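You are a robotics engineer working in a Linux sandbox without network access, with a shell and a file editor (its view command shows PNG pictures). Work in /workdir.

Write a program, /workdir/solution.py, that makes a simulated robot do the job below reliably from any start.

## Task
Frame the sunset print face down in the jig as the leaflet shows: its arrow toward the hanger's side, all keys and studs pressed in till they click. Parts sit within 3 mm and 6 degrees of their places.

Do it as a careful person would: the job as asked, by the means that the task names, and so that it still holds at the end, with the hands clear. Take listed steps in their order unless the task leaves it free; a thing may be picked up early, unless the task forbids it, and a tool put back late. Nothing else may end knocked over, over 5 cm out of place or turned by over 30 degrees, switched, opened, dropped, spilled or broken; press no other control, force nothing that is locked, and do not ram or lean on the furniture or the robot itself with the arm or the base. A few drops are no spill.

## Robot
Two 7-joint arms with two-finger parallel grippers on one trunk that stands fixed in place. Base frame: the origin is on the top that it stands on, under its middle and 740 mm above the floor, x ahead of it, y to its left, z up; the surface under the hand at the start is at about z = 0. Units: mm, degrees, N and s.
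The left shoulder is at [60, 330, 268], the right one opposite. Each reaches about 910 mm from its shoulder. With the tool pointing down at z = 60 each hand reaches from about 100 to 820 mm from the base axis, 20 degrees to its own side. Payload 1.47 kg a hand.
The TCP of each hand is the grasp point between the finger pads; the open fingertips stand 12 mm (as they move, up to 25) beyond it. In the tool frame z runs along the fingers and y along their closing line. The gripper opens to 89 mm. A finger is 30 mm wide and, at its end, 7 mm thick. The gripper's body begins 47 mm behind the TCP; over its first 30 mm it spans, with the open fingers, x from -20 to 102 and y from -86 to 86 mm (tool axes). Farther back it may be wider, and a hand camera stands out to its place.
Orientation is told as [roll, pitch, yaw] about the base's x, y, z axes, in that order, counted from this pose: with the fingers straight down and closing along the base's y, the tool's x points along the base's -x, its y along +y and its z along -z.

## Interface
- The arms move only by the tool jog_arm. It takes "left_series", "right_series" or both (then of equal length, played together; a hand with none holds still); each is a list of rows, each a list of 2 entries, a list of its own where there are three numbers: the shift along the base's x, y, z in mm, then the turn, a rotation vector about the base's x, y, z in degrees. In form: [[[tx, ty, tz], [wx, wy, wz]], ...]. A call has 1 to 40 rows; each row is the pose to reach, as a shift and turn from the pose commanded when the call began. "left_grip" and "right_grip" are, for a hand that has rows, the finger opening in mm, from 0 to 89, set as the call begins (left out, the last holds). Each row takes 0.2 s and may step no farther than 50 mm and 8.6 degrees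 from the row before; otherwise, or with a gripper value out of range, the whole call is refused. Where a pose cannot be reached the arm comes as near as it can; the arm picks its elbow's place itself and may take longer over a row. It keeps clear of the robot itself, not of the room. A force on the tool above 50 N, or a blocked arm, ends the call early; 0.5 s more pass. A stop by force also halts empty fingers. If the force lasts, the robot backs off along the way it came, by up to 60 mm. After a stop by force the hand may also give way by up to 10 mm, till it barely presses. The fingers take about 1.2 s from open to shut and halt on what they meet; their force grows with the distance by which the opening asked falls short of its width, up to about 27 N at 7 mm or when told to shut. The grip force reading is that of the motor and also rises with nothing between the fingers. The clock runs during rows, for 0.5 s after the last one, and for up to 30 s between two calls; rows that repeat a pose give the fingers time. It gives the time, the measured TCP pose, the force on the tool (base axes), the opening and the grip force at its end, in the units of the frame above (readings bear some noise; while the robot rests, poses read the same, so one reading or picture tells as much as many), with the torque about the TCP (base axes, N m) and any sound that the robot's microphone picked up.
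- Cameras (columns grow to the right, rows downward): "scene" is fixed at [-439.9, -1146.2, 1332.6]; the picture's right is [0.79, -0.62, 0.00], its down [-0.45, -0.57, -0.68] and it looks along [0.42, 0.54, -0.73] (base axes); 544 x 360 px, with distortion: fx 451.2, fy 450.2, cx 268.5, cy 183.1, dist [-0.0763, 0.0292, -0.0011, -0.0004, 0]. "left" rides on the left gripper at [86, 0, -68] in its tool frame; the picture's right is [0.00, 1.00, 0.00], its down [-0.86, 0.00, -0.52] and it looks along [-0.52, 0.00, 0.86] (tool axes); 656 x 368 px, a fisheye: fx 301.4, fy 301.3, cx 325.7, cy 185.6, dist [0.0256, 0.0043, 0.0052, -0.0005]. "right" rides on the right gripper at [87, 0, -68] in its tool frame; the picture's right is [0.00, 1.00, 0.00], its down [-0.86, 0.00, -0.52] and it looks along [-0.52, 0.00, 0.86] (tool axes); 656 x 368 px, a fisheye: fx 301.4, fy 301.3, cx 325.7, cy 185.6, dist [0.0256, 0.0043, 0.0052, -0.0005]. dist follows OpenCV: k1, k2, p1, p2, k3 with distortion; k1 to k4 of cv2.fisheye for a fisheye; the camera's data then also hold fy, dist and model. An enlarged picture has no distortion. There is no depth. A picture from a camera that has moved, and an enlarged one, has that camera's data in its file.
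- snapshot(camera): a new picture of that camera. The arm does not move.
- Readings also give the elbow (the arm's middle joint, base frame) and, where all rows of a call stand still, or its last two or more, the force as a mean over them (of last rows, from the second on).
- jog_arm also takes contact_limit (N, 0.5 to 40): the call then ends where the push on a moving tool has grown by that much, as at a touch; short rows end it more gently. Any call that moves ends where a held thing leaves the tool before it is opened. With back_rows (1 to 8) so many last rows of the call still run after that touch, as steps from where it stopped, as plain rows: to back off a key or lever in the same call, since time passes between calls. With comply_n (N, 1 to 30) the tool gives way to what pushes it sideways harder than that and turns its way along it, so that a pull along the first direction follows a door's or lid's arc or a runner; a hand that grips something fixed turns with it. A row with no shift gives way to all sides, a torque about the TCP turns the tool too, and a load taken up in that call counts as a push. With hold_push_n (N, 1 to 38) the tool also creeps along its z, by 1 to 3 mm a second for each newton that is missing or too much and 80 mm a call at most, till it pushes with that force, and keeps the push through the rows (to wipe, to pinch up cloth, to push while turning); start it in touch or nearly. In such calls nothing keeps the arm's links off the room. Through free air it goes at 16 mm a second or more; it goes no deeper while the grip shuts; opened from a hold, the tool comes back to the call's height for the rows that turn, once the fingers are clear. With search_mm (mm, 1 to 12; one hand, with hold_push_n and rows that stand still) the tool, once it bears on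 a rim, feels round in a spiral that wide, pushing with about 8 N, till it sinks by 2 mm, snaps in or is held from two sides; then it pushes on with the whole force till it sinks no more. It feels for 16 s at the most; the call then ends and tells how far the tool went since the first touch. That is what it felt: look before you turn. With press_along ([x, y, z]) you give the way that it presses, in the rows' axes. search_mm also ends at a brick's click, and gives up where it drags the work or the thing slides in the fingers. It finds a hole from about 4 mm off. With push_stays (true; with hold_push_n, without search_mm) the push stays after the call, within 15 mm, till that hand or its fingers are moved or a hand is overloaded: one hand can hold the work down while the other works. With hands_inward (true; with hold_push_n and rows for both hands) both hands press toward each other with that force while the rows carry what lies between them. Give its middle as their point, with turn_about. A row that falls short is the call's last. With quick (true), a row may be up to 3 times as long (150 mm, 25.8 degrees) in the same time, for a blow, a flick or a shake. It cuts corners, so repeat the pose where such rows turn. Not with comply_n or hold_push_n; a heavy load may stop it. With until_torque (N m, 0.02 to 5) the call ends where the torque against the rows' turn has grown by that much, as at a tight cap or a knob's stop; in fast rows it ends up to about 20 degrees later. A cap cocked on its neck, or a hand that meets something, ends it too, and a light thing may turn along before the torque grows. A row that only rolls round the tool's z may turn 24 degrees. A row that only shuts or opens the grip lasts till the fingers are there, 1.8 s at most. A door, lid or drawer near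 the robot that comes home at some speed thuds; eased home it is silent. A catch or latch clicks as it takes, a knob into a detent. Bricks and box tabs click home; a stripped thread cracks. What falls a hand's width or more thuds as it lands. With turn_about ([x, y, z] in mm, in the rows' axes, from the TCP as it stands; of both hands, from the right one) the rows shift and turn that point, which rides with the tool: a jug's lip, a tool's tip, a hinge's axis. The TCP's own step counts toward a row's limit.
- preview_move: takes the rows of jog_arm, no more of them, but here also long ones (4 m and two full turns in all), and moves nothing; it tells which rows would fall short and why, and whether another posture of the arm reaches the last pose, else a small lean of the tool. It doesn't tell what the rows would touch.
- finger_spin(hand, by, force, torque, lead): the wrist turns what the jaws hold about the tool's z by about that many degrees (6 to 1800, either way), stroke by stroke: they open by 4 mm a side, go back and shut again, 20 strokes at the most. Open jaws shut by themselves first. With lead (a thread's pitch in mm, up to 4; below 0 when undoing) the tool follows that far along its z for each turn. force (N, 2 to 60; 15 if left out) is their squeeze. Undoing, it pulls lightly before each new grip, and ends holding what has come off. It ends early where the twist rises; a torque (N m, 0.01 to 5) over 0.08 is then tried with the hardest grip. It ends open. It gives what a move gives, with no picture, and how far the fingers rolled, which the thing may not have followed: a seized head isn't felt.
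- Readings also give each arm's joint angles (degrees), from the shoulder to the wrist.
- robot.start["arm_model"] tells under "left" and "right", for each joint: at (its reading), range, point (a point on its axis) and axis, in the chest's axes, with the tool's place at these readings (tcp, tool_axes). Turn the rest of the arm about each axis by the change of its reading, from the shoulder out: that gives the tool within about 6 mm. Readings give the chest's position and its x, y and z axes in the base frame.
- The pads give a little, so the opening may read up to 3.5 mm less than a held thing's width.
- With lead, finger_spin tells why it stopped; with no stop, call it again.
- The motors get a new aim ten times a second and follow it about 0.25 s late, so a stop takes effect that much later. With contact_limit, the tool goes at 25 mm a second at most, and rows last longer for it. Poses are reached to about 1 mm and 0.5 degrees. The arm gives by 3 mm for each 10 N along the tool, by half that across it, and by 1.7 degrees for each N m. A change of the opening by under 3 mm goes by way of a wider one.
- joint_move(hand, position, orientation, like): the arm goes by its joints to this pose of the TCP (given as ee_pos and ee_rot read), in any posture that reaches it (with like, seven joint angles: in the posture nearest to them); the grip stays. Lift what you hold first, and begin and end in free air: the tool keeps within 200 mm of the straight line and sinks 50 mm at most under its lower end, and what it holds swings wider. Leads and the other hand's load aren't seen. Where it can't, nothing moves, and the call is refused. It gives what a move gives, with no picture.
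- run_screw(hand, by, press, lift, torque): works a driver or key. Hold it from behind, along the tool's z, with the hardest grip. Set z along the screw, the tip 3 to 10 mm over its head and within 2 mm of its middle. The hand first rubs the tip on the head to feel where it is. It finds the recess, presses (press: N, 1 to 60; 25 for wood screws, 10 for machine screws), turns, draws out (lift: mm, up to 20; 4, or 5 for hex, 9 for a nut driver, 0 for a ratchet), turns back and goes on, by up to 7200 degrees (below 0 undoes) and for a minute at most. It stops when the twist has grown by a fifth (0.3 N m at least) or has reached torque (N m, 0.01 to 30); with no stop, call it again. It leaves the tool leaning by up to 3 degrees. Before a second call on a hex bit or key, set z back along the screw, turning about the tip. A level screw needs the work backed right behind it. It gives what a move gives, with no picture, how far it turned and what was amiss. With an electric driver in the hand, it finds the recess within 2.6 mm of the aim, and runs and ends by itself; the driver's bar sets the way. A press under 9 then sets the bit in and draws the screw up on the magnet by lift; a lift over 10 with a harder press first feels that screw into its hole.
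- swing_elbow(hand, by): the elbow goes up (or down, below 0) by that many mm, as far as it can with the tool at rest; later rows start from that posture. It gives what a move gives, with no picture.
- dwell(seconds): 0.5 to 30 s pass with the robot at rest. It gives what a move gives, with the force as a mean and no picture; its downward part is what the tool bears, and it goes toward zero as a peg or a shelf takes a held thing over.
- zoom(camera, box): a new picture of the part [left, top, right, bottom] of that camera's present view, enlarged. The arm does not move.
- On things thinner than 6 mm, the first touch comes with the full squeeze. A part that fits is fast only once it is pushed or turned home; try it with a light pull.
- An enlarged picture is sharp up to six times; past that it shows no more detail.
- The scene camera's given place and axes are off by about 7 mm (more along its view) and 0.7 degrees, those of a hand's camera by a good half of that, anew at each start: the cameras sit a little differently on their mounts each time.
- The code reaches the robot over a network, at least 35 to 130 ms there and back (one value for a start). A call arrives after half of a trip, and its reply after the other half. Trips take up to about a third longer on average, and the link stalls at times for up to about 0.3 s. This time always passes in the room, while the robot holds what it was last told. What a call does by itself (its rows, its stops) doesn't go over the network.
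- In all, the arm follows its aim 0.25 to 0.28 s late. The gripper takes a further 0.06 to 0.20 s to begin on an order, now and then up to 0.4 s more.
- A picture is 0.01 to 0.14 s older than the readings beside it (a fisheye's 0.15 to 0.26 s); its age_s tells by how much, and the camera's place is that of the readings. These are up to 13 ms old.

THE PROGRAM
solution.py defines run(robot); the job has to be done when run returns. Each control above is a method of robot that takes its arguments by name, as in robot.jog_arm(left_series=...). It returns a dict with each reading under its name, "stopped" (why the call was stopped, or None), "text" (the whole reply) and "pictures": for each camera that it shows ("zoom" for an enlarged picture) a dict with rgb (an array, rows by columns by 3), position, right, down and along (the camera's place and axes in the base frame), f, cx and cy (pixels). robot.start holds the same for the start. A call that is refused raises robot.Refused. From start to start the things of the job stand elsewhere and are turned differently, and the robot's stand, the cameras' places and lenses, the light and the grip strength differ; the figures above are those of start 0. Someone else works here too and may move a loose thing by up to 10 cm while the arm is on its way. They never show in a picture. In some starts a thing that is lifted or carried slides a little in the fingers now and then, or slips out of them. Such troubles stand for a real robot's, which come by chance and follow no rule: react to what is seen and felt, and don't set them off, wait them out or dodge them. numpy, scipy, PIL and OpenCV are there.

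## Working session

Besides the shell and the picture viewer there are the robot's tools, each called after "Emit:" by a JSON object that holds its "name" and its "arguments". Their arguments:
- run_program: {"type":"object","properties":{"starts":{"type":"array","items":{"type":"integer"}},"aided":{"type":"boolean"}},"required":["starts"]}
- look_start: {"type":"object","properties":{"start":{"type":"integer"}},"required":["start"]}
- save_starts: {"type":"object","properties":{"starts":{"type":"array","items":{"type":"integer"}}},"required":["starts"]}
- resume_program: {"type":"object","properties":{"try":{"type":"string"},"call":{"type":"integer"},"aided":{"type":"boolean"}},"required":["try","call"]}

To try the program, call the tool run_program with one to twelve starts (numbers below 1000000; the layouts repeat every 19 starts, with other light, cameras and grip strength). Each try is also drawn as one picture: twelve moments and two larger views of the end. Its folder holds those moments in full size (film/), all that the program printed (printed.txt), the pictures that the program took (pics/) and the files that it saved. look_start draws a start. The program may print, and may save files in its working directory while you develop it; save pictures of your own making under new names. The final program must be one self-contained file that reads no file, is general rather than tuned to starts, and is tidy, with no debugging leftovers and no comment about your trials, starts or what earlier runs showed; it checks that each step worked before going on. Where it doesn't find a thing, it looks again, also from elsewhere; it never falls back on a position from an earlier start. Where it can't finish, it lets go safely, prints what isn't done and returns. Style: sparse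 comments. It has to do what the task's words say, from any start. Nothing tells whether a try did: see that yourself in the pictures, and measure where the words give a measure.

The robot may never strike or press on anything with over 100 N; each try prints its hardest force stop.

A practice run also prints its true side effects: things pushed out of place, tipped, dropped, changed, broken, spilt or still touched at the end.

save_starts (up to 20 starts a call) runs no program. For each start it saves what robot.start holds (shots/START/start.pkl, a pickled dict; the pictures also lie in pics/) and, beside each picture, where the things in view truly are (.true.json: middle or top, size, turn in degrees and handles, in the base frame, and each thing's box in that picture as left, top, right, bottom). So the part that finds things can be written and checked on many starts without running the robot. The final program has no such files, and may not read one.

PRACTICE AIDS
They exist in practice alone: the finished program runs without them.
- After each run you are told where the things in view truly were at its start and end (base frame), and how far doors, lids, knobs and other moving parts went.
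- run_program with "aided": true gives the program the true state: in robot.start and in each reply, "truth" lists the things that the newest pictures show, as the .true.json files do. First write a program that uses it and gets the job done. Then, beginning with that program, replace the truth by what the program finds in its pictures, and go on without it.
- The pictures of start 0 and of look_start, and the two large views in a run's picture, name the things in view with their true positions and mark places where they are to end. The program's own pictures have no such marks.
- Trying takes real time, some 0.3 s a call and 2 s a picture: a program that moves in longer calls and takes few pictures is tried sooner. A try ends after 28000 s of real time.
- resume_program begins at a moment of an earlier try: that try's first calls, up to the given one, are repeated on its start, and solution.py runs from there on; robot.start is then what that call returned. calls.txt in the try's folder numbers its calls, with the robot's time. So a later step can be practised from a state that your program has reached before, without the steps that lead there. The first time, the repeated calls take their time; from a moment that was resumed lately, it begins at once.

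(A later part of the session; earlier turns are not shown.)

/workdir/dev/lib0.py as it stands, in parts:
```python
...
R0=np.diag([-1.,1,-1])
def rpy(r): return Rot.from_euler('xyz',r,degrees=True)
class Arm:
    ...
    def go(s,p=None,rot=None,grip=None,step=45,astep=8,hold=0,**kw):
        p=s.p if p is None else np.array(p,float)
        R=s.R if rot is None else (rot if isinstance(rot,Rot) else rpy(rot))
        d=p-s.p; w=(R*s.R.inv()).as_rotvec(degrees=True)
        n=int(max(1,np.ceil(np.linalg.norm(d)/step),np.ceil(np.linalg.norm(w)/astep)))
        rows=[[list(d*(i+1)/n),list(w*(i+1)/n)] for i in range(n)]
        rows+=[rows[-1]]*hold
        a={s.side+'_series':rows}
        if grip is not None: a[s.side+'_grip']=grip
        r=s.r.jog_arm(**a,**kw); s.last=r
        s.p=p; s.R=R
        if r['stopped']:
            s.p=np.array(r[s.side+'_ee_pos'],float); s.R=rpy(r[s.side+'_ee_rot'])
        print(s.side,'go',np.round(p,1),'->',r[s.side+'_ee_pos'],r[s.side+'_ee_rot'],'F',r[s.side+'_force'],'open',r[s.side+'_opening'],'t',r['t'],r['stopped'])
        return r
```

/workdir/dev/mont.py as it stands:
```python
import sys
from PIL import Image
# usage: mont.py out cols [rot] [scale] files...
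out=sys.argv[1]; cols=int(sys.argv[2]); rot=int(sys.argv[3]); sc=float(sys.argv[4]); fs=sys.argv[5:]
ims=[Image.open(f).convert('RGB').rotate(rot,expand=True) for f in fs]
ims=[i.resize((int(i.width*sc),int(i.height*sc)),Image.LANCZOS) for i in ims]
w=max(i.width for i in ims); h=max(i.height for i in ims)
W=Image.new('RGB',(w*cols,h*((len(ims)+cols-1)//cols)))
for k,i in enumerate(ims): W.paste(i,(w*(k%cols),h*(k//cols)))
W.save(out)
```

View /tmp/a.png

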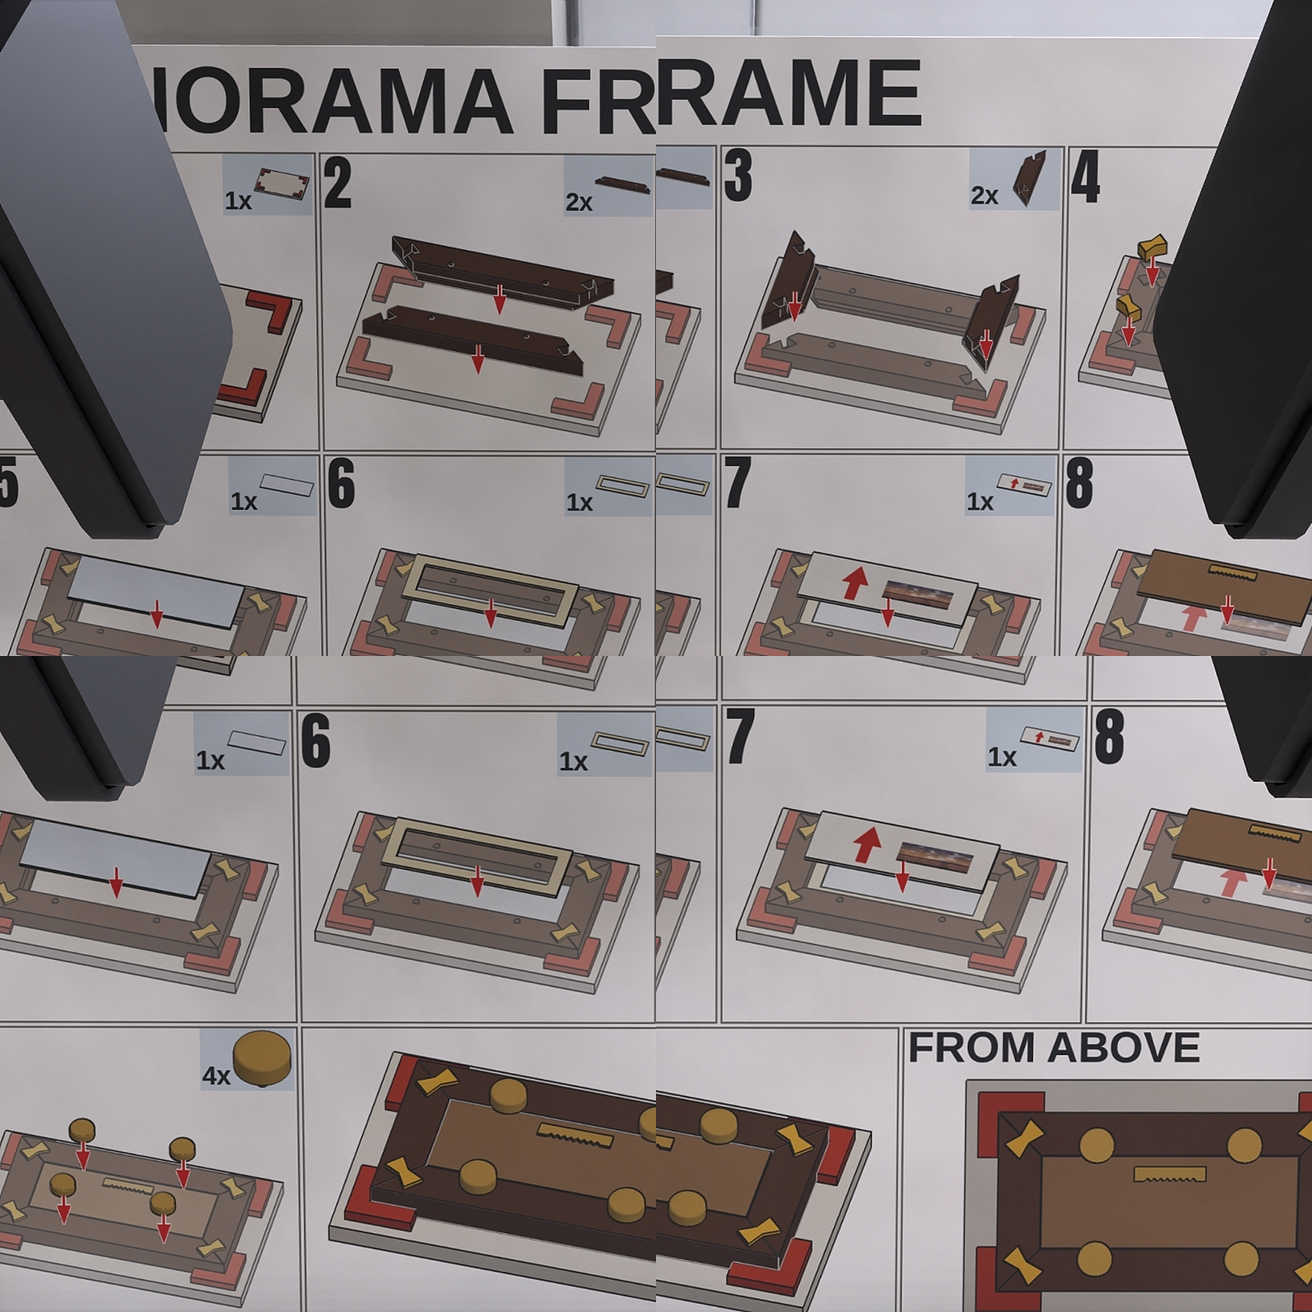

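```bash
cd /workdir; cat >> dev/lib0.py <<'EOF'
CAM=np.array([86.,0,-68]); ALONG=np.array([-0.5166,0,0.8562])
def proj(pic,P):
    P=np.atleast_2d(P).astype(float)-pic['position']
    x,y,z=P@pic['right'],P@pic['down'],P@pic['along']
    if pic.get('model')=='fisheye':
        r=np.hypot(x,y); th=np.arctan2(r,z); k=pic['dist']
        td=th*(1+k[0]*th**2+k[1]*th**4+k[2]*th**6+k[3]*th**8)
        s=td/np.maximum(r,1e-9); u,v=x*s,y*s
    elif pic.get('model')=='radial':
        u,v=x/z,y/z; k=pic['dist']; r2=u*u+v*v; g=1+k[0]*r2+k[1]*r2*r2
        u,v=u*g+2*k[2]*u*v+k[3]*(r2+2*u*u),v*g+k[2]*(r2+2*v*v)+2*k[3]*u*v
    else: u,v=x/z,y/z
    return np.stack([u*pic['f']+pic['cx'],v*pic.get('fy',pic['f'])+pic['cy']],1)
def campic(A):
    s=A.r.start; p0=s['pictures'][A.side]; Ra=rpy(s[A.side+'_ee_rot']); pa=np.array(s[A.side+'_ee_pos'])
    D=A.R*Ra.inv(); q=dict(p0)
    q['position']=A.p+D.apply(p0['position']-pa)
    for k in ('right','down','along'): q[k]=D.apply(p0[k])
    return q
def zoomat(A,P,half):
    u,v=proj(campic(A),P)[0]
    return A.r.zoom(camera=A.side,box=[int(u-half),int(v-half),int(u+half),int(v+half)])['pictures']['zoom']
def scenezoom(robot,P,half):
    u,v=proj(robot.start['pictures']['scene'],P)[0]
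    return robot.zoom(camera='scene',box=[int(u-half),int(v-half),int(u+half),int(v+half)])['pictures']['zoom']
def lookat(A,P,dist,rot,half=55,off=0):
    R=rpy(rot); M=R.as_matrix()@R0
    a=Rot.from_rotvec([0,off,0],degrees=True).apply(ALONG)
    c=np.array(P)-M@a*dist
    A.go(c-M@CAM,R,hold=3)
    return zoomat(A,P,half)
EOF
cat dev/lib0.py > solution.py; cat >> solution.py <<'EOF'
def run(robot):
    L=Arm(robot,'left'); R=Arm(robot,'right')
    L.go([400,300,300])
    down=[0,31.1,0]
    lookat(R,[336,-194,20],200,down,40)   # key
    lookat(R,[437,-171,25],200,down,95)   # short
    lookat(R,[207,15,25],300,down,115)   # long
    zoomat(R,[207,95,25],50)
    lookat(R,[412,15,20],320,down,130)   # jig
    lookat(R,[215,-230,20],320,down,130)   # rack
    R.go([400,-300,300],[0,0,0])
    lookat(L,[430,265,20],300,down,110)
    lookat(L,[260,265,20],300,down,110)
    L.go([400,300,300],[0,0,0])
    lookat(R,[336,-194,16],230,[0,-25,0],40,10)
    lookat(R,[437,-171,16],230,[0,-25,0],70,10)
    lookat(R,[293,12,20],230,[0,-35,0],70,10)
    R.go([300,-100,200],[0,0,0])
    lookat(R,[437,-171,16],230,[0,-25,80],80,10)
    lookat(R,[412,-90,16],230,[0,-25,80],100,10)
    R.go([400,-150,220],[0,0,0])
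    lookat(R,[437,-171,16],230,[0,-25,-60],80,10)
EOF
```

```text
(no output)
```

Emit:
{"name": "run_program", "arguments": {"starts": [1], "aided": true}}

```text
start 1: the program ran to its end; ended at 39 s after 32 calls; force stops 0; side effects: none; picture: runs/003_start1/film.png
truly, at the start (base frame, mm): framing jig middle [412.0, 15.0, 19.0], turned -90.0 degrees; long mitred rail middle [119.0, -70.0, 9.0], turned 106.0 degrees; short mitred rail middle [437.0, -171.0, 18.0], turned 170.0 degrees; long mitred rail middle [207.0, 15.0, 18.0], turned -90.0 degrees; short mitred rail middle [502.0, -264.0, 18.0], turned 62.0 degrees; narrow pane middle [303.0, 265.0, 18.0], turned -90.0 degrees; window mount middle [479.0, 265.0, 18.0], turned -90.0 degrees; sunset print middle [215.0, 265.0, 19.0], turned -90.0 degrees; frame backing middle [391.0, 265.0, 20.0], turned -90.0 degrees; butterfly key middle [336.0, -194.0, 16.0], turned 31.0 degrees; butterfly key middle [175.0, -273.0, 16.0], turned 24.0 degrees; butterfly key middle [277.0, -98.0, 16.0], turned -91.0 degrees; butterfly key middle [428.0, -243.0, 16.0], turned 58.0 degrees; press stud middle [180.0, -327.0, 19.0], turned 32.0 degrees; press stud middle [253.0, -23.0, 19.0], turned -7.0 degrees; press stud middle [293.0, 12.0, 19.0], turned 62.0 degrees
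truly, at the end (base frame, mm): framing jig middle [412.0, 15.0, 19.0], turned -90.0 degrees; long mitred rail middle [119.0, -70.0, 9.0], turned 106.0 degrees; short mitred rail middle [437.0, -171.0, 18.0], turned 170.0 degrees; long mitred rail middle [207.0, 15.0, 18.0], turned -90.0 degrees; short mitred rail middle [502.0, -264.0, 18.0], turned 62.0 degrees; narrow pane middle [303.0, 265.0, 18.0], turned -90.0 degrees; window mount middle [479.0, 265.0, 18.0], turned -90.0 degrees; sunset print middle [215.0, 265.0, 19.0], turned -90.0 degrees; frame backing middle [391.0, 265.0, 20.0], turned -90.0 degrees; butterfly key middle [336.0, -194.0, 16.0], turned 31.0 degrees; butterfly key middle [175.0, -273.0, 16.0], turned 24.0 degrees; butterfly key middle [277.0, -98.0, 16.0], turned -91.0 degrees; butterfly key middle [428.0, -243.0, 16.0], turned 58.0 degrees; press stud middle [180.0, -327.0, 19.0], turned 32.0 degrees; press stud middle [253.0, -23.0, 19.0], turned -7.0 degrees; press stud middle [293.0, 12.0, 19.0], turned 62.0 degrees
left go [400. 300. 300.] -> [399.0, 296.4, 302.4] [-0.2, 0.0, 0.0] F [-0.3, -0.3, -0.1] open 88.9 t 1.2 None
right go [ 374.5 -194.   117.3] -> [375.0, -192.1, 112.8] [-0.1, 30.9, 0.1] F [-0.3, -0.5, -0.5] open 88.7 t 3.5 None
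right go [ 475.5 -171.   122.3] -> [474.4, -173.6, 119.5] [0.0, 31.0, 0.0] F [-0.3, 0.0, 0.1] open 88.7 t 5.4 None
right go [245.5  15.  222.3] -> [241.3, 14.0, 220.9] [0.0, 31.0, -0.1] F [0.0, 0.5, -0.3] open 88.7 t 8.0 None
right go [450.5  15.  237.3] -> [451.1, 15.2, 237.0] [0.0, 31.1, -0.1] F [0.0, 0.3, 1.0] open 88.7 t 10.5 None
right go [ 253.5 -230.   237.3] -> [251.4, -231.0, 236.8] [0.0, 31.0, -0.1] F [-0.3, -0.7, 0.4] open 88.7 t 13.2 None
right go [ 400. -300.  300.] -> [399.5, -301.7, 302.7] [0.1, 0.3, -0.1] F [0.7, 1.5, 0.1] open 88.7 t 14.7 None
left go [468.5 265.  217.3] -> [468.7, 264.4, 218.7] [-0.3, 31.3, -0.4] F [0.5, -0.4, 0.5] open 88.9 t 16.7 None
left go [298.5 265.  217.3] -> [299.5, 264.6, 220.0] [-0.3, 31.3, -0.3] F [0.1, 0.6, -0.4] open 88.9 t 18.9 None
left go [400. 300. 300.] -> [400.8, 298.9, 303.8] [-0.1, 0.2, 0.0] F [-0.3, 0.2, -0.6] open 88.9 t 20.4 None
right go [ 276.9 -194.   150.2] -> [277.3, -195.7, 146.6] [-0.1, -24.9, 0.2] F [0.9, -0.1, 0.0] open 88.7 t 22.6 None
right go [ 377.9 -171.   150.2] -> [378.5, -173.0, 151.8] [-0.1, -24.9, 0.2] F [0.1, -0.6, -0.9] open 88.7 t 24.5 None
right go [211.5  12.  141.9] -> [212.9, 13.4, 142.4] [0.0, -34.9, 0.2] F [0.6, -0.3, -0.4] open 88.7 t 27.0 None
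right go [ 300. -100.  200.] -> [301.2, -101.7, 202.5] [0.5, 0.0, 0.0] F [0.7, -0.4, 1.1] open 88.7 t 28.7 None
right go [ 426.7 -229.2  150.2] -> [402.1, -202.4, 160.4] [3.2, -20.8, 62.7] F [-0.9, 0.0, -0.5] open 88.7 t 31.1 None
right go [ 401.7 -148.2  150.2] -> [377.1, -120.3, 160.2] [3.0, -20.5, 62.8] F [0.8, 0.2, 0.4] open 88.7 t 32.8 None
right go [ 400. -150.  220.] -> [373.9, -122.7, 230.6] [-4.2, 3.7, -16.6] F [0.1, -0.3, -0.4] open 88.7 t 35.7 None
right go [ 407.5 -119.9  150.2] -> [382.2, -94.6, 159.3] [3.2, -20.6, -77.3] F [0.0, -0.3, -0.3] open 88.7 t 38.7 None
```

```bash
cd /workdir; P=runs/003_start1/pics; F=($(ls $P/*zoom*.png)); echo ${F[@]}; python3 dev/mont.py /tmp/a.png 3 0 1 ${F[@]:0:6};  python3 dev/mont.py /tmp/b.png 3 180 1 ${F[@]:8:6}
```

```text
runs/003_start1/pics/003_zoom.png runs/003_start1/pics/006_zoom.png runs/003_start1/pics/008_zoom.png runs/003_start1/pics/009_zoom.png runs/003_start1/pics/012_zoom.png runs/003_start1/pics/014_zoom.png runs/003_start1/pics/018_zoom.png runs/003_start1/pics/020_zoom.png runs/003_start1/pics/024_zoom.png runs/003_start1/pics/026_zoom.png runs/003_start1/pics/028_zoom.png runs/003_start1/pics/032_zoom.png runs/003_start1/pics/034_zoom.png runs/003_start1/pics/038_zoom.png
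```

View /tmp/a.png

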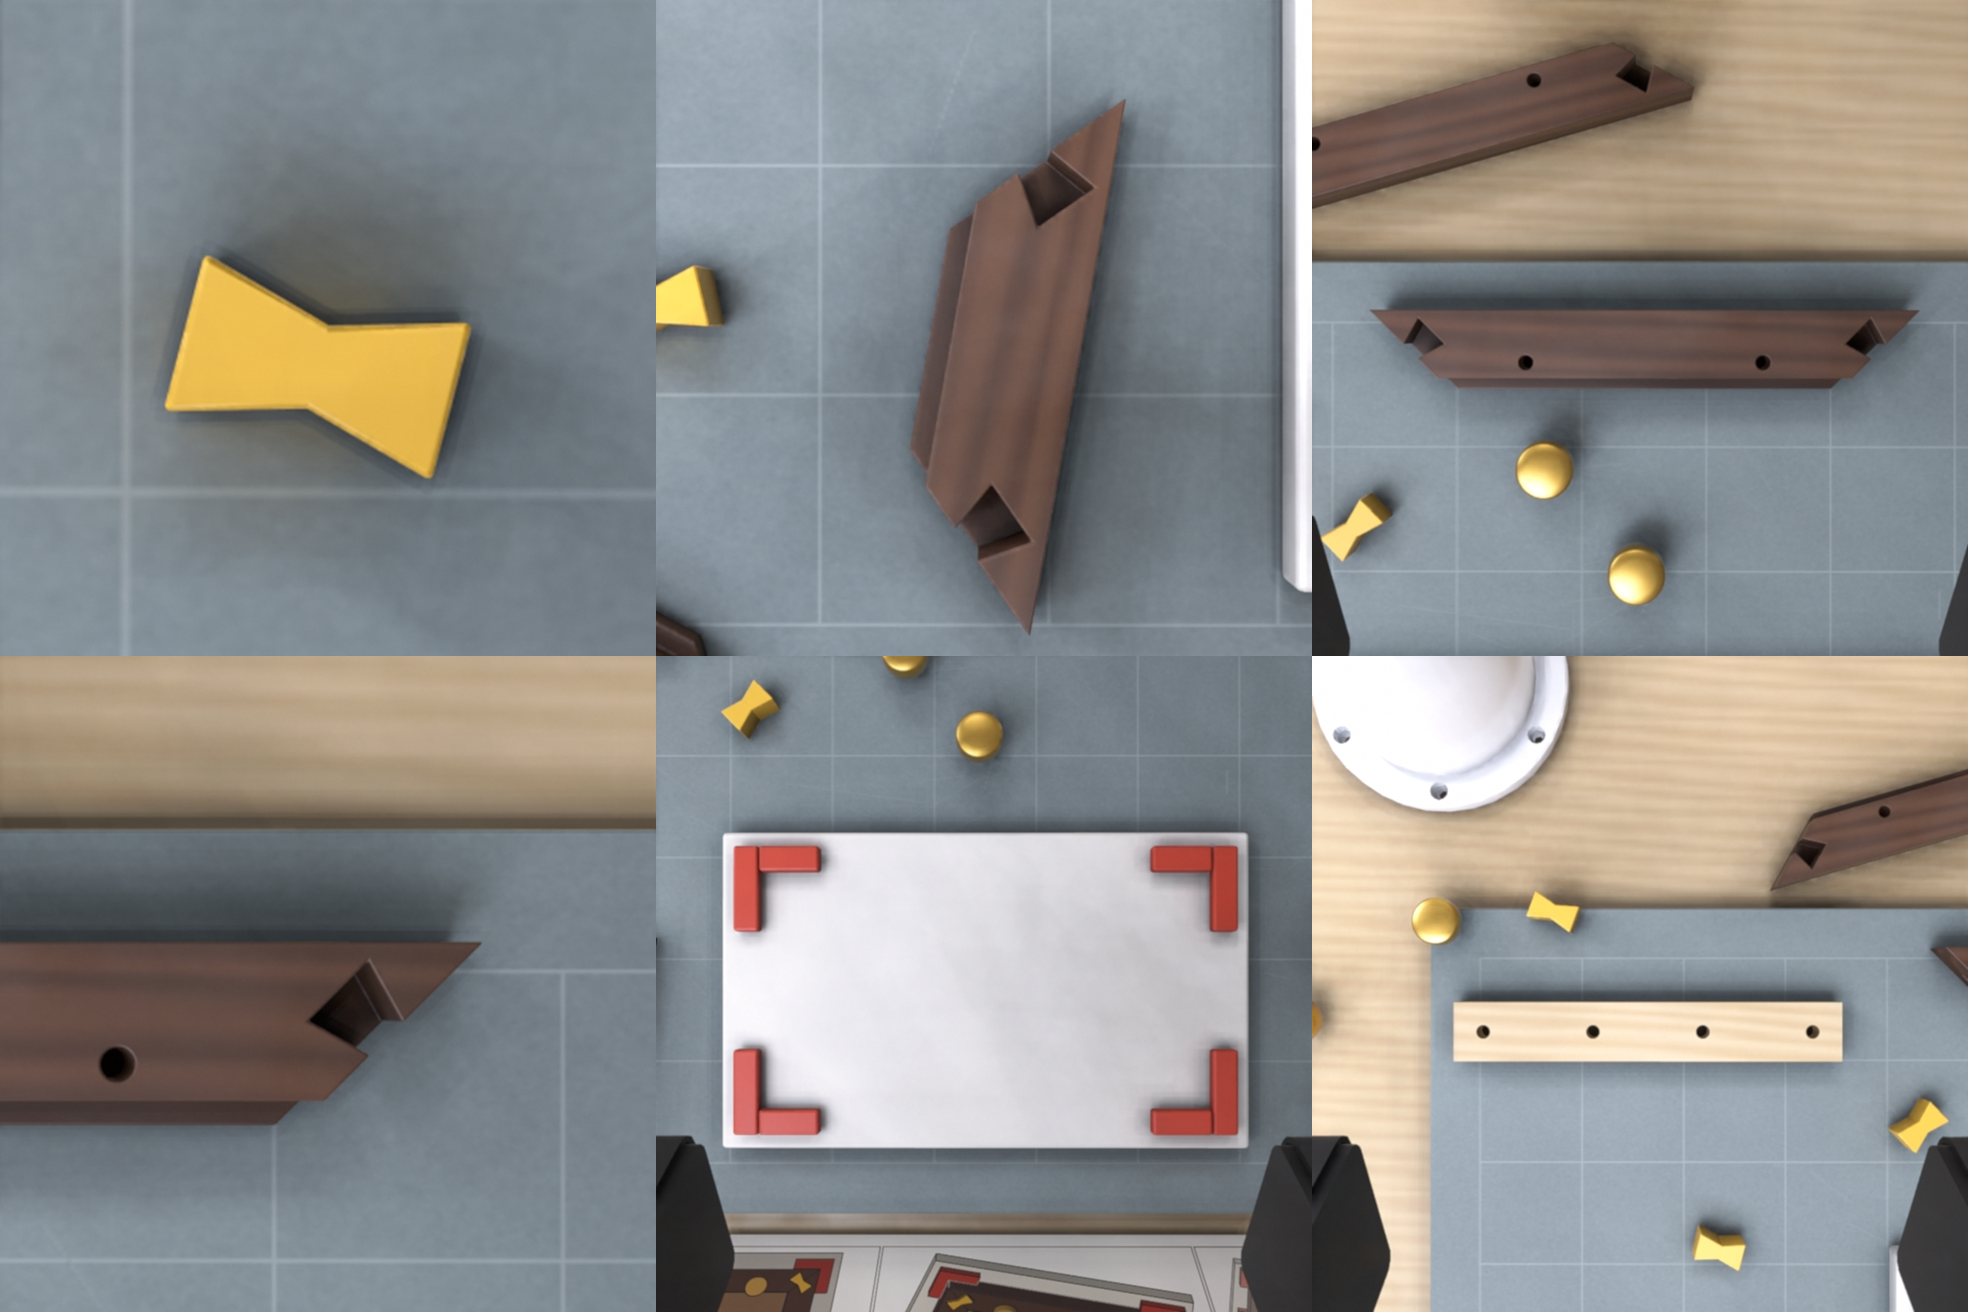

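View /tmp/b.png

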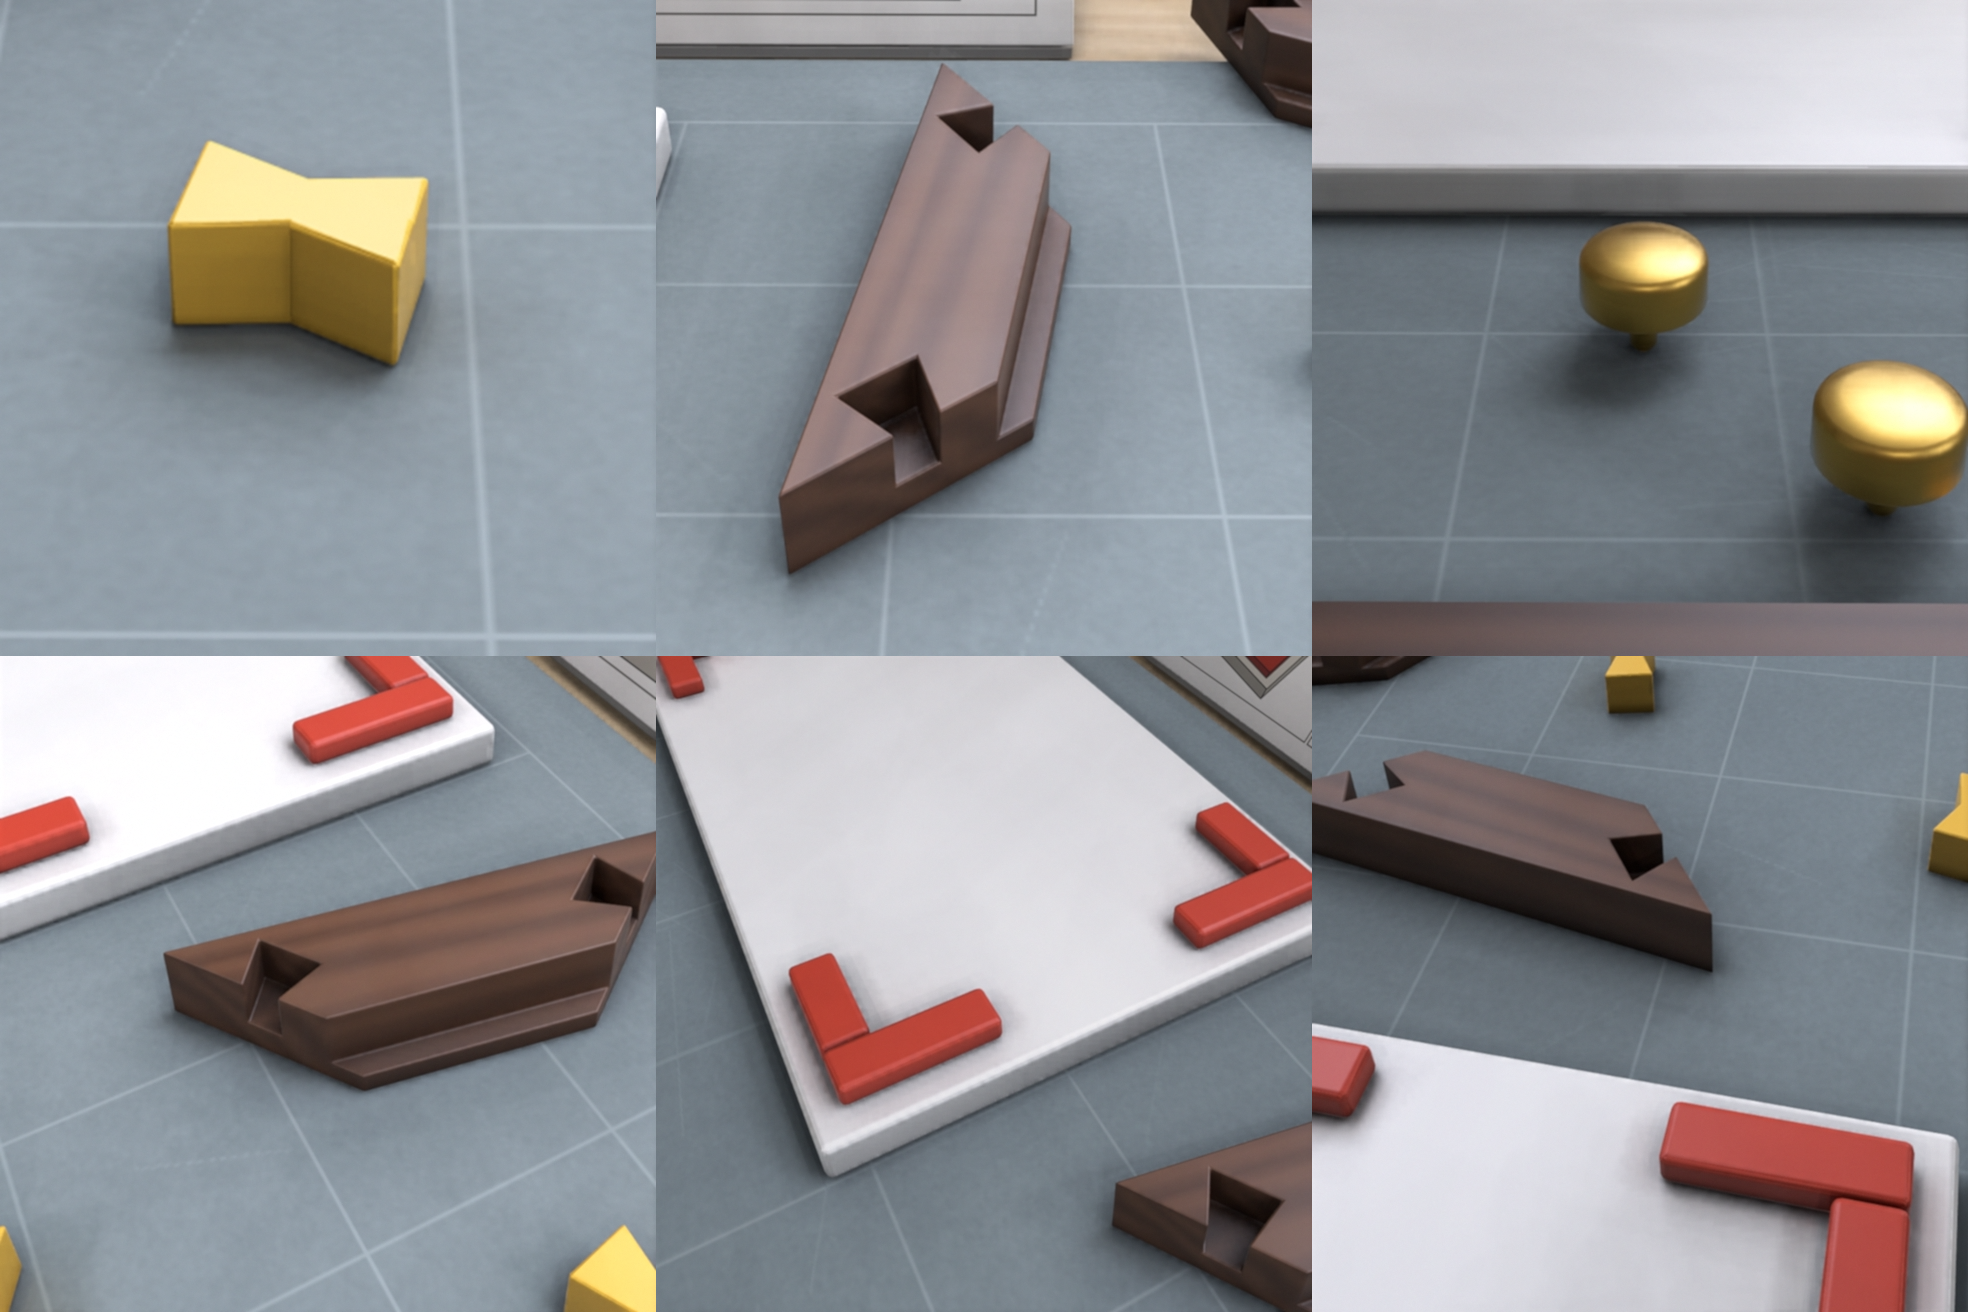

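```bash
cd /workdir; cat dev/lib0.py > solution.py; cat >> solution.py <<'EOF'
def run(robot):
    L=Arm(robot,'left'); R=Arm(robot,'right')
    def pv(A,poses):
        rows=[[list(np.array(p,float)-A.p),list((rpy(r)*A.R.inv()).as_rotvec(degrees=True))] for p,r in poses]
        try:
            r=robot.preview_move(**{A.side+'_series':rows}); print('PV',poses,{k:v for k,v in r.items() if k not in('truth','pictures')})
        except robot.Refused as e: print('refused',e)
    pv(R,[([336,-194,100],[0,0,0]),([336,-194,35],[0,0,0])])
    pv(R,[([180,-327,100],[0,0,0]),([180,-327,35],[0,0,0])])
    pv(R,[([300,-200,100],[0,0,90]),([300,-200,100],[0,0,170])])
    pv(R,[([300,-200,100],[0,0,-90]),([300,-200,100],[0,0,-179]),([180,-327,100],[0,0,-179]),([180,-327,35],[0,0,-179])])
    pv(R,[([300,-200,100],[0,0,-90]),([300,-200,100],[0,0,-179]),([40,0,100],[0,0,-179]),([-40,0,100],[0,0,-179])])
    pv(R,[([420,180,300],[0,0,0])])
    R.go([380,-290,60],hold=0)
    for i in range(5):
        r=robot.dwell(seconds=0.5); print(r['t'],r['right_ee_pos'],r['right_ee_rot'],r['right_force'])
    for d in (0.2,0.4,0.6,0.4,0.2,0):
        R.go([380+d,-290-d,60],hold=2)
    for g in (89,70,56,40,26,14,0):
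        R.go([380,-290,45],grip=g,hold=6)
        r=R.go([380,-290,15],step=1,contact_limit=3)
        r=robot.dwell(seconds=0.5); print('   touch',g,r['right_opening'],r['right_ee_pos'],r['right_force'],r['right_grasp_force'])
    print(R.last['text'])
    R.go([380,-290,100])
    R.go([350,-100,120],grip=26,hold=3)
    lookat(L,[350,-100,130],260,[0,-55,-90],100,0)
    zoomat(L,[350,-100,110],45)
    zoomat(L,[350,-100,180],170)
    R.go([350,-100,120],[0,0,-90],hold=3)
    zoomat(L,[350,-100,130],100)
    zoomat(L,[350,-100,110],45)
    R.go(grip=66,hold=6)
    zoomat(L,[350,-100,130],100)
    R.go(grip=26,hold=6)
    robot.snapshot(camera='right')
    r=robot.zoom(camera='right',box=[0,0,656,368]); print(r['text'], {k:(v if k!='rgb' else v.shape) for k,v in r['pictures']['zoom'].items()})
    r=robot.zoom(camera='right',box=[144,0,512,368]); print(r['text'], {k:(v if k!='rgb' else v.shape) for k,v in r['pictures']['zoom'].items()})
    r=robot.zoom(camera='right',box=[200,0,450,100]); print(r['text'], {k:(v if k!='rgb' else v.shape) for k,v in r['pictures']['zoom'].items()})
EOF
```

```text
(no output)
```

Emit:
{"name": "run_program", "arguments": {"starts": [1], "aided": true}}

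```text
start 1: the program crashed; ended at 71 s after 45 calls; force stops 0; side effects: none; picture: runs/004_start1/film.png
truly, at the start (base frame, mm): framing jig middle [412.0, 15.0, 19.0], turned -90.0 degrees; long mitred rail middle [119.0, -70.0, 9.0], turned 106.0 degrees; short mitred rail middle [437.0, -171.0, 18.0], turned 170.0 degrees; long mitred rail middle [207.0, 15.0, 18.0], turned -90.0 degrees; short mitred rail middle [502.0, -264.0, 18.0], turned 62.0 degrees; narrow pane middle [303.0, 265.0, 18.0], turned -90.0 degrees; window mount middle [479.0, 265.0, 18.0], turned -90.0 degrees; sunset print middle [215.0, 265.0, 19.0], turned -90.0 degrees; frame backing middle [391.0, 265.0, 20.0], turned -90.0 degrees; butterfly key middle [336.0, -194.0, 16.0], turned 31.0 degrees; butterfly key middle [175.0, -273.0, 16.0], turned 24.0 degrees; butterfly key middle [277.0, -98.0, 16.0], turned -91.0 degrees; butterfly key middle [428.0, -243.0, 16.0], turned 58.0 degrees; press stud middle [180.0, -327.0, 19.0], turned 32.0 degrees; press stud middle [253.0, -23.0, 19.0], turned -7.0 degrees; press stud middle [293.0, 12.0, 19.0], turned 62.0 degrees
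truly, at the end (base frame, mm): framing jig middle [412.0, 15.0, 19.0], turned -90.0 degrees; long mitred rail middle [119.0, -70.0, 9.0], turned 106.0 degrees; short mitred rail middle [438.0, -171.0, 18.0], turned 170.0 degrees; long mitred rail middle [207.0, 15.0, 18.0], turned -90.0 degrees; short mitred rail middle [502.0, -264.0, 18.0], turned 62.0 degrees; narrow pane middle [303.0, 265.0, 18.0], turned -90.0 degrees; window mount middle [479.0, 265.0, 18.0], turned -90.0 degrees; sunset print middle [215.0, 265.0, 19.0], turned -90.0 degrees; frame backing middle [391.0, 265.0, 20.0], turned -90.0 degrees; butterfly key middle [336.0, -194.0, 16.0], turned 31.0 degrees; butterfly key middle [175.0, -273.0, 16.0], turned 24.0 degrees; butterfly key middle [277.0, -98.0, 16.0], turned -91.0 degrees; butterfly key middle [428.0, -243.0, 16.0], turned 58.0 degrees; press stud middle [180.0, -327.0, 19.0], turned 32.0 degrees; press stud middle [253.0, -23.0, 19.0], turned -7.0 degrees; press stud middle [293.0, 12.0, 19.0], turned 62.0 degrees
 -0.3, 0.7] 0.1
right go [ 380. -290.   45.] -> [379.9, -289.6, 44.8] [0.0, 0.0, 0.0] F [0.9, 0.8, -0.3] open 0.0 t 59.1 None
right go [ 380. -290.   15.] -> [379.2, -289.5, 33.4] [0.0, 0.0, 0.0] F [0.6, -0.3, 0.3] open 0.0 t 62.5 stopped in row 14 (right hand): the force on the tool changed by as much as was asked; the commanded pose now lies on the row's line, as far along as the tool got
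   touch 0 0.0 [379.2, -289.5, 33.4] [0.3, 0.3, -0.2] 22.7
t: 62.5
left_ee_pos: [422.9, 187.8, 307.9]
left_ee_rot: [0.0, 0.0, 0.1]
left_force: [0.4, -0.1, 0.4]
left_moment: [0.01, -0.02, -0.02]
left_opening: 88.9
left_grasp_force: 0.2
left_joint angles: [38.9, -18.0, -15.1, 121.4, -4.7, 76.0, -154.2]
left_elbow: [35.6, 364.8, 565.9]
right_ee_pos: [379.2, -289.5, 33.4]
right_ee_rot: [0.0, 0.0, 0.0]
right_force: [0.6, -0.3, 0.3]
right_moment: [0.02, 0.0, 0.02]
right_opening: 0.0
right_grasp_force: 23.0
right_joint angles: [87.4, -21.0, -87.9, 156.6, -43.1, 31.6, -141.8]
right_elbow: [105.4, -435.8, 542.3]
right joints allow a turn about the tool's z of: [340.0, -50.0]
chest position: [0.0, 0.0, 268.1]
chest axes: [[1.0, 0.0, 0.0], [0.0, 1.0, 0.0], [0.0, 0.0, 1.0]]
stopped in row 14 (right hand): the force on the tool changed by as much as was asked; the commanded pose now lies on the row's line, as far along as the tool got
right go [ 380. -290.  100.] -> [380.4, -289.0, 100.0] [0.0, -0.2, 0.0] F [0.9, -0.4, -0.2] open 0.0 t 64.6 None
right go [ 350. -100.  120.] -> [349.4, -98.7, 120.1] [0.0, -0.1, 0.0] F [0.2, -0.2, 0.0] open 26.1 t 66.8 None
left go [350.   54.4 179.1] -> [362.3, 79.0, 202.5] [-9.0, -46.0, -68.1] F [-0.1, 0.5, 0.4] open 88.9 t 70.5 None
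Traceback (most recent call last):
  File "solution.py", line 82, in run
    zoomat(L,[350,-100,180],170)
    ~~~~~~^^^^^^^^^^^^^^^^^^^^^^
  File "solution.py", line 45, in zoomat
    return A.r.zoom(camera=A.side,box=[int(u-half),int(v-half),int(u+half),int(v+half)])['pictures']['zoom']
           ~~~~~~~~^^^^^^^^^^^^^^^^^^^^^^^^^^^^^^^^^^^^^^^^^^^^^^^^^^^^^^^^^^^^^^^^^^^^^
Refused: 413 is not a number from 0 to 368
```

```bash
cd /workdir; cut -c1-900 runs/004_start1/printed.txt | head -32
```

```text
PV [([336, -194, 100], [0, 0, 0]), ([336, -194, 35], [0, 0, 0])] {'stopped': None, 'text': 'every row is in reach', 'every row is in reach': ''}
PV [([180, -327, 100], [0, 0, 0]), ([180, -327, 35], [0, 0, 0])] {'stopped': None, 'text': "right hand would fall short: row 1, 2 (row 1: the arm would meet the robot's body; short by 67.0 mm and 0.0 degrees; no clear posture reaches the last pose from here)", 'right hand would fall short': "row 1, 2 (row 1: the arm would meet the robot's body; short by 67.0 mm and 0.0 degrees; no clear posture reaches the last pose from here)"}
PV [([300, -200, 100], [0, 0, 90]), ([300, -200, 100], [0, 0, 170])] {'stopped': None, 'text': 'right hand would fall short: row 1, 2 (row 1: joint 2, 7 at its end (1 is at the shoulder); short by 14.0 mm and 6.0 degrees; another posture of the arm reaches the last pose)', 'right hand would fall short': 'row 1, 2 (row 1: joint 2, 7 at its end (1 is at the shoulder); short by 14.0 mm and 6.0 degrees; another posture of the arm reaches the last pose)'}
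PV [([300, -200, 100], [0, 0, -90]), ([300, -200, 100], [0, 0, -179]), ([180, -327, 100], [0, 0, -179]), ([180, -327, 35], [0, 0, -179])] {'stopped': None, 'text': 'right hand would fall short: row 3, 4 (row 3: joint 2, 4 at its end (1 is at the shoulder); short by 22.0 mm and 0.0 degrees; no clear posture reaches the last pose from here; it does with the tool turned by [0.0, 15.0, 0.0] degrees about the base axes)', 'right hand would fall short': 'row 3, 4 (row 3: joint 2, 4 at its end (1 is at the shoulder); short by 22.0 mm and 0.0 degrees; no clear posture reaches the last pose from here; it does with the tool turned by [0.0, 15.0, 0.0] degrees about the base axes)'}
PV [([300, -200, 100], [0, 0, -90]), ([300, -200, 100], [0, 0, -179]), ([40, 0, 100], [0, 0, -179]), ([-40, 0, 100], [0, 0, -179])] {'stopped': None, 'text': "right hand would fall short: row 3, 4 (row 3: the arm would meet the robot's body; short by 19.0 mm and 0.0 degrees; no clear posture reaches the last pose from here)", 'right hand would fall short': "row 3, 4 (row 3: the arm would meet the robot's body; short by 19.0 mm and 0.0 degrees; no clear posture reaches the last pose from here)"}
PV [([420, 180, 300], [0, 0, 0])] {'stopped': None, 'text': 'right hand would fall short: row 1 (row 1: the arm would meet the other arm; short by 72.0 mm and 0.0 degrees; no clear posture reaches the last pose from here; it does with the tool turned by [21.0, 21.0, 0.0] degrees about the base axes)', 'right hand would fall short': 'row 1 (row 1: the arm would meet the other arm; short by 72.0 mm and 0.0 degrees; no clear posture reaches the last pose from here; it does with the tool turned by [21.0, 21.0, 0.0] degrees about the base axes)'}
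right go [ 380. -290.   60.] -> [376.4, -290.7, 62.5] [0.0, 0.1, 0.0] F [-0.4, 0.2, 0.9] open 88.7 t 2.3 None
3.4 [376.7, -290.6, 62.9] [0.0, 0.0, 0.0] [-0.9, -1.0, 1.0]
4.5 [376.8, -290.6, 62.9] [0.0, 0.0, 0.0] [-0.7, -0.7, 0.9]
5.6 [376.8, -290.6, 62.9] [0.0, 0.0, 0.0] [-0.3, 0.0, -0.1]
6.6 [376.8, -290.6, 62.9] [0.0, 0.0, 0.0] [-0.1, 0.6, -0.3]
7.7 [376.8, -290.6, 62.9] [0.0, 0.0, 0.0] [0.1, -0.1, -0.1]
right go [ 380.2 -290.2   60. ] -> [378.2, -291.2, 61.4] [0.0, -0.1, 0.0] F [0.2, 0.1, -0.3] open 88.7 t 8.9 None
right go [ 380.4 -290.4   60. ] -> [379.0, -291.6, 61.2] [0.0, 0.0, 0.0] F [0.1, -0.5, 0.9] open 88.7 t 10.2 None
right go [ 380.6 -290.6   60. ] -> [380.4, -291.3, 61.2] [0.0, -0.1, 0.0] F [-0.3, -0.1, -0.2] open 88.7 t 11.4 None
right go [ 380.4 -290.4   60. ] -> [380.1, -291.1, 60.2] [0.0, 0.0, 0.0] F [-0.4, 0.2, -1.3] open 88.7 t 12.6 None
right go [ 380.2 -290.2   60. ] -> [380.2, -291.1, 60.2] [0.0, 0.0, 0.0] F [1.3, 0.2, -0.4] open 88.7 t 13.8 None
right go [ 380. -290.   60.] -> [379.7, -290.1, 60.2] [0.0, 0.0, 0.0] F [-0.4, 0.1, 0.1] open 88.7 t 15.0 None
right go [ 380. -290.   45.] -> [379.7, -291.1, 46.1] [0.0, 0.0, 0.0] F [-0.1, 0.3, 1.0] open 88.7 t 17.0 None
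right go [ 380. -290.   15.] -> [380.6, -290.4, 21.1] [0.1, 0.0, 0.0] F [-0.4, -0.8, 1.4] open 88.7 t 22.7 stopped in row 26 (right hand): the force on the tool changed by as much as was asked; the commanded pose now lies on the row's line, as far along as the tool got
   touch 89 88.7 [380.6, -290.2, 21.2] [0.0, -1.1, 0.2] 0.1
right go [ 380. -290.   45.] -> [379.6, -290.7, 44.6] [0.0, 0.0, 0.0] F [0.1, -0.3, -0.3] open 69.9 t 25.8 None
right go [ 380. -290.   15.] -> [379.6, -289.1, 27.7] [0.0, 0.0, 0.0] F [-0.4, 0.0, 0.8] open 69.9 t 30.2 stopped in row 19 (right hand): the force on the tool changed by as much as was asked; the commanded pose now lies on the row's line, as far along as the tool got
   touch 70 69.9 [378.9, -288.8, 27.7] [0.2, -0.3, -0.3] 0.0
right go [ 380. -290.   45.] -> [379.0, -289.9, 45.0] [0.0, 0.0, 0.0] F [0.5, 0.1, 0.5] open 55.9 t 33.3 None
right go [ 380. -290.   15.] -> [379.6, -290.3, 30.9] [0.0, 0.0, 0.0] F [-1.0, 0.7, 0.2] open 55.9 t 37.2 stopped in row 17 (right hand): the force on the tool changed by as much as was asked; the commanded pose now lies on the row's line, as far along as the tool got
   touch 56 55.9 [380.3, -290.9, 30.9] [0.3, 0.4, -0.3] 0.1
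right go [ 380. -290.   45.] -> [381.5, -290.3, 44.6] [0.0, 0.0, 0.0] F [0.0, -0.4, -0.8] open 39.6 t 40.3 None
right go [ 380. -290.   15.] -> [380.9, -290.0, 33.2] [0.0, 0.0, 0.0] F [0.3, 0.0, 0.3] open 39.6 t 43.5 stopped in row 13 (right hand): the force on the tool changed by as much as was asked; the commanded pose now lies on the row's line, as far along as the tool got
   touch 40 39.6 [380.9, -290.1, 33.2] [-0.4, -0.5, -0.1] 0.1
right go [ 380. -290.   45.] -> [378.6, -289.4, 44.7] [0.0, -0.1, 0.0] F [0.3, 0.0, -0.3] open 25.8 t 46.6 None
right go [ 380. -290.   15.] -> [380.0, -290.0, 34.4] [0.0, -0.1, 0.0] F [0.1, 0.6, 0.3] open 25.8 t 49.9 stopped in row 13 (right hand): the force on the tool changed by as much as was asked; the commanded pose now lies on the row's line, as far along as the tool got
```

```bash
cd /workdir; grep touch runs/004_start1/printed.txt; python3 - <<'EOF'
s=open('dev/lib0.py').read()
s=s.replace("""    return A.r.zoom(camera=A.side,box=[int(u-half),int(v-half),int(u+half),int(v+half)])['pictures']['zoom']""","""    u=min(max(u,half),656-half); v=min(max(v,half),368-half)
    return A.r.zoom(camera=A.side,box=[int(u-half),int(v-half),int(u+half),int(v+half)])['pictures']['zoom']""")
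s=s.replace("r['t'],r['stopped'])","r['t'],(r['stopped'] or '')[:60])")
open('dev/lib0.py','w').write(s)
EOF
cat dev/lib0.py > solution.py; cat >> solution.py <<'EOF'
def run(robot):
    L=Arm(robot,'left'); R=Arm(robot,'right')
    y=robot.start['left_ee_pos'][1]
    if abs(y-187.7)<1:
        R.go([350,-150,120],grip=26,hold=3)
        lookat(L,[350,-150,130],380,[0,-55,-90],70,0)
        zoomat(L,[350,-150,110],35)
        zoomat(L,[350,-150,230],150)
        R.go([350,-150,120],[0,0,-90],hold=3)
        zoomat(L,[350,-150,130],70)
        zoomat(L,[350,-150,110],35)
        R.go(grip=66,hold=6)
        zoomat(L,[350,-150,170],90)
        R.go(grip=26,hold=6)
        robot.snapshot(camera='right')
        for b in ([0,0,656,368],[144,0,512,368],[200,0,450,100]):
            r=robot.zoom(camera='right',box=b); print(r['text'], {k:(v if k!='rgb' else v.shape) for k,v in r['pictures']['zoom'].items()})
    elif abs(y-122.3)<1:
        # long holds and closed loop
        for tgt in ([380,-100,80],[420,-60,80],[380,-200,80]):
            R.go(tgt,hold=10)
            R.go(tgt,hold=5)
            for i in range(5):
                e=np.array(tgt)-R.last['right_ee_pos']
                R.go(R.p+0.7*e)
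    else:
        # tapering approach
        def taper(tgt,ds):
            tgt=np.array(tgt,float)
            R.go(tgt+[0,0,ds[0]])
            rows=[[list(tgt+[0,0,d]-R.p),[0,0,0]] for d in ds[1:]]
            r=robot.jog_arm(right_series=rows); R.p=tgt; print('TAPER',len(ds),tgt,r['right_ee_pos'],r['right_ee_rot'],r['t'])
        for ds in (np.linspace(20,0,5),np.linspace(20,0,11),20*0.6**np.arange(12)):
            for tgt in ([380,-100,80],[420,-60,80],[380,-200,80]):
                taper(tgt,ds)
EOF
```

```text
   touch 89 88.7 [380.6, -290.2, 21.2] [0.0, -1.1, 0.2] 0.1
   touch 70 69.9 [378.9, -288.8, 27.7] [0.2, -0.3, -0.3] 0.0
   touch 56 55.9 [380.3, -290.9, 30.9] [0.3, 0.4, -0.3] 0.1
   touch 40 39.6 [380.9, -290.1, 33.2] [-0.4, -0.5, -0.1] 0.1
   touch 26 25.8 [379.8, -289.9, 34.4] [0.6, 0.2, 0.4] 0.0
   touch 14 13.7 [379.7, -290.8, 34.5] [0.0, -0.3, 0.7] 0.1
   touch 0 0.0 [379.2, -289.5, 33.4] [0.3, 0.3, -0.2] 22.7
```

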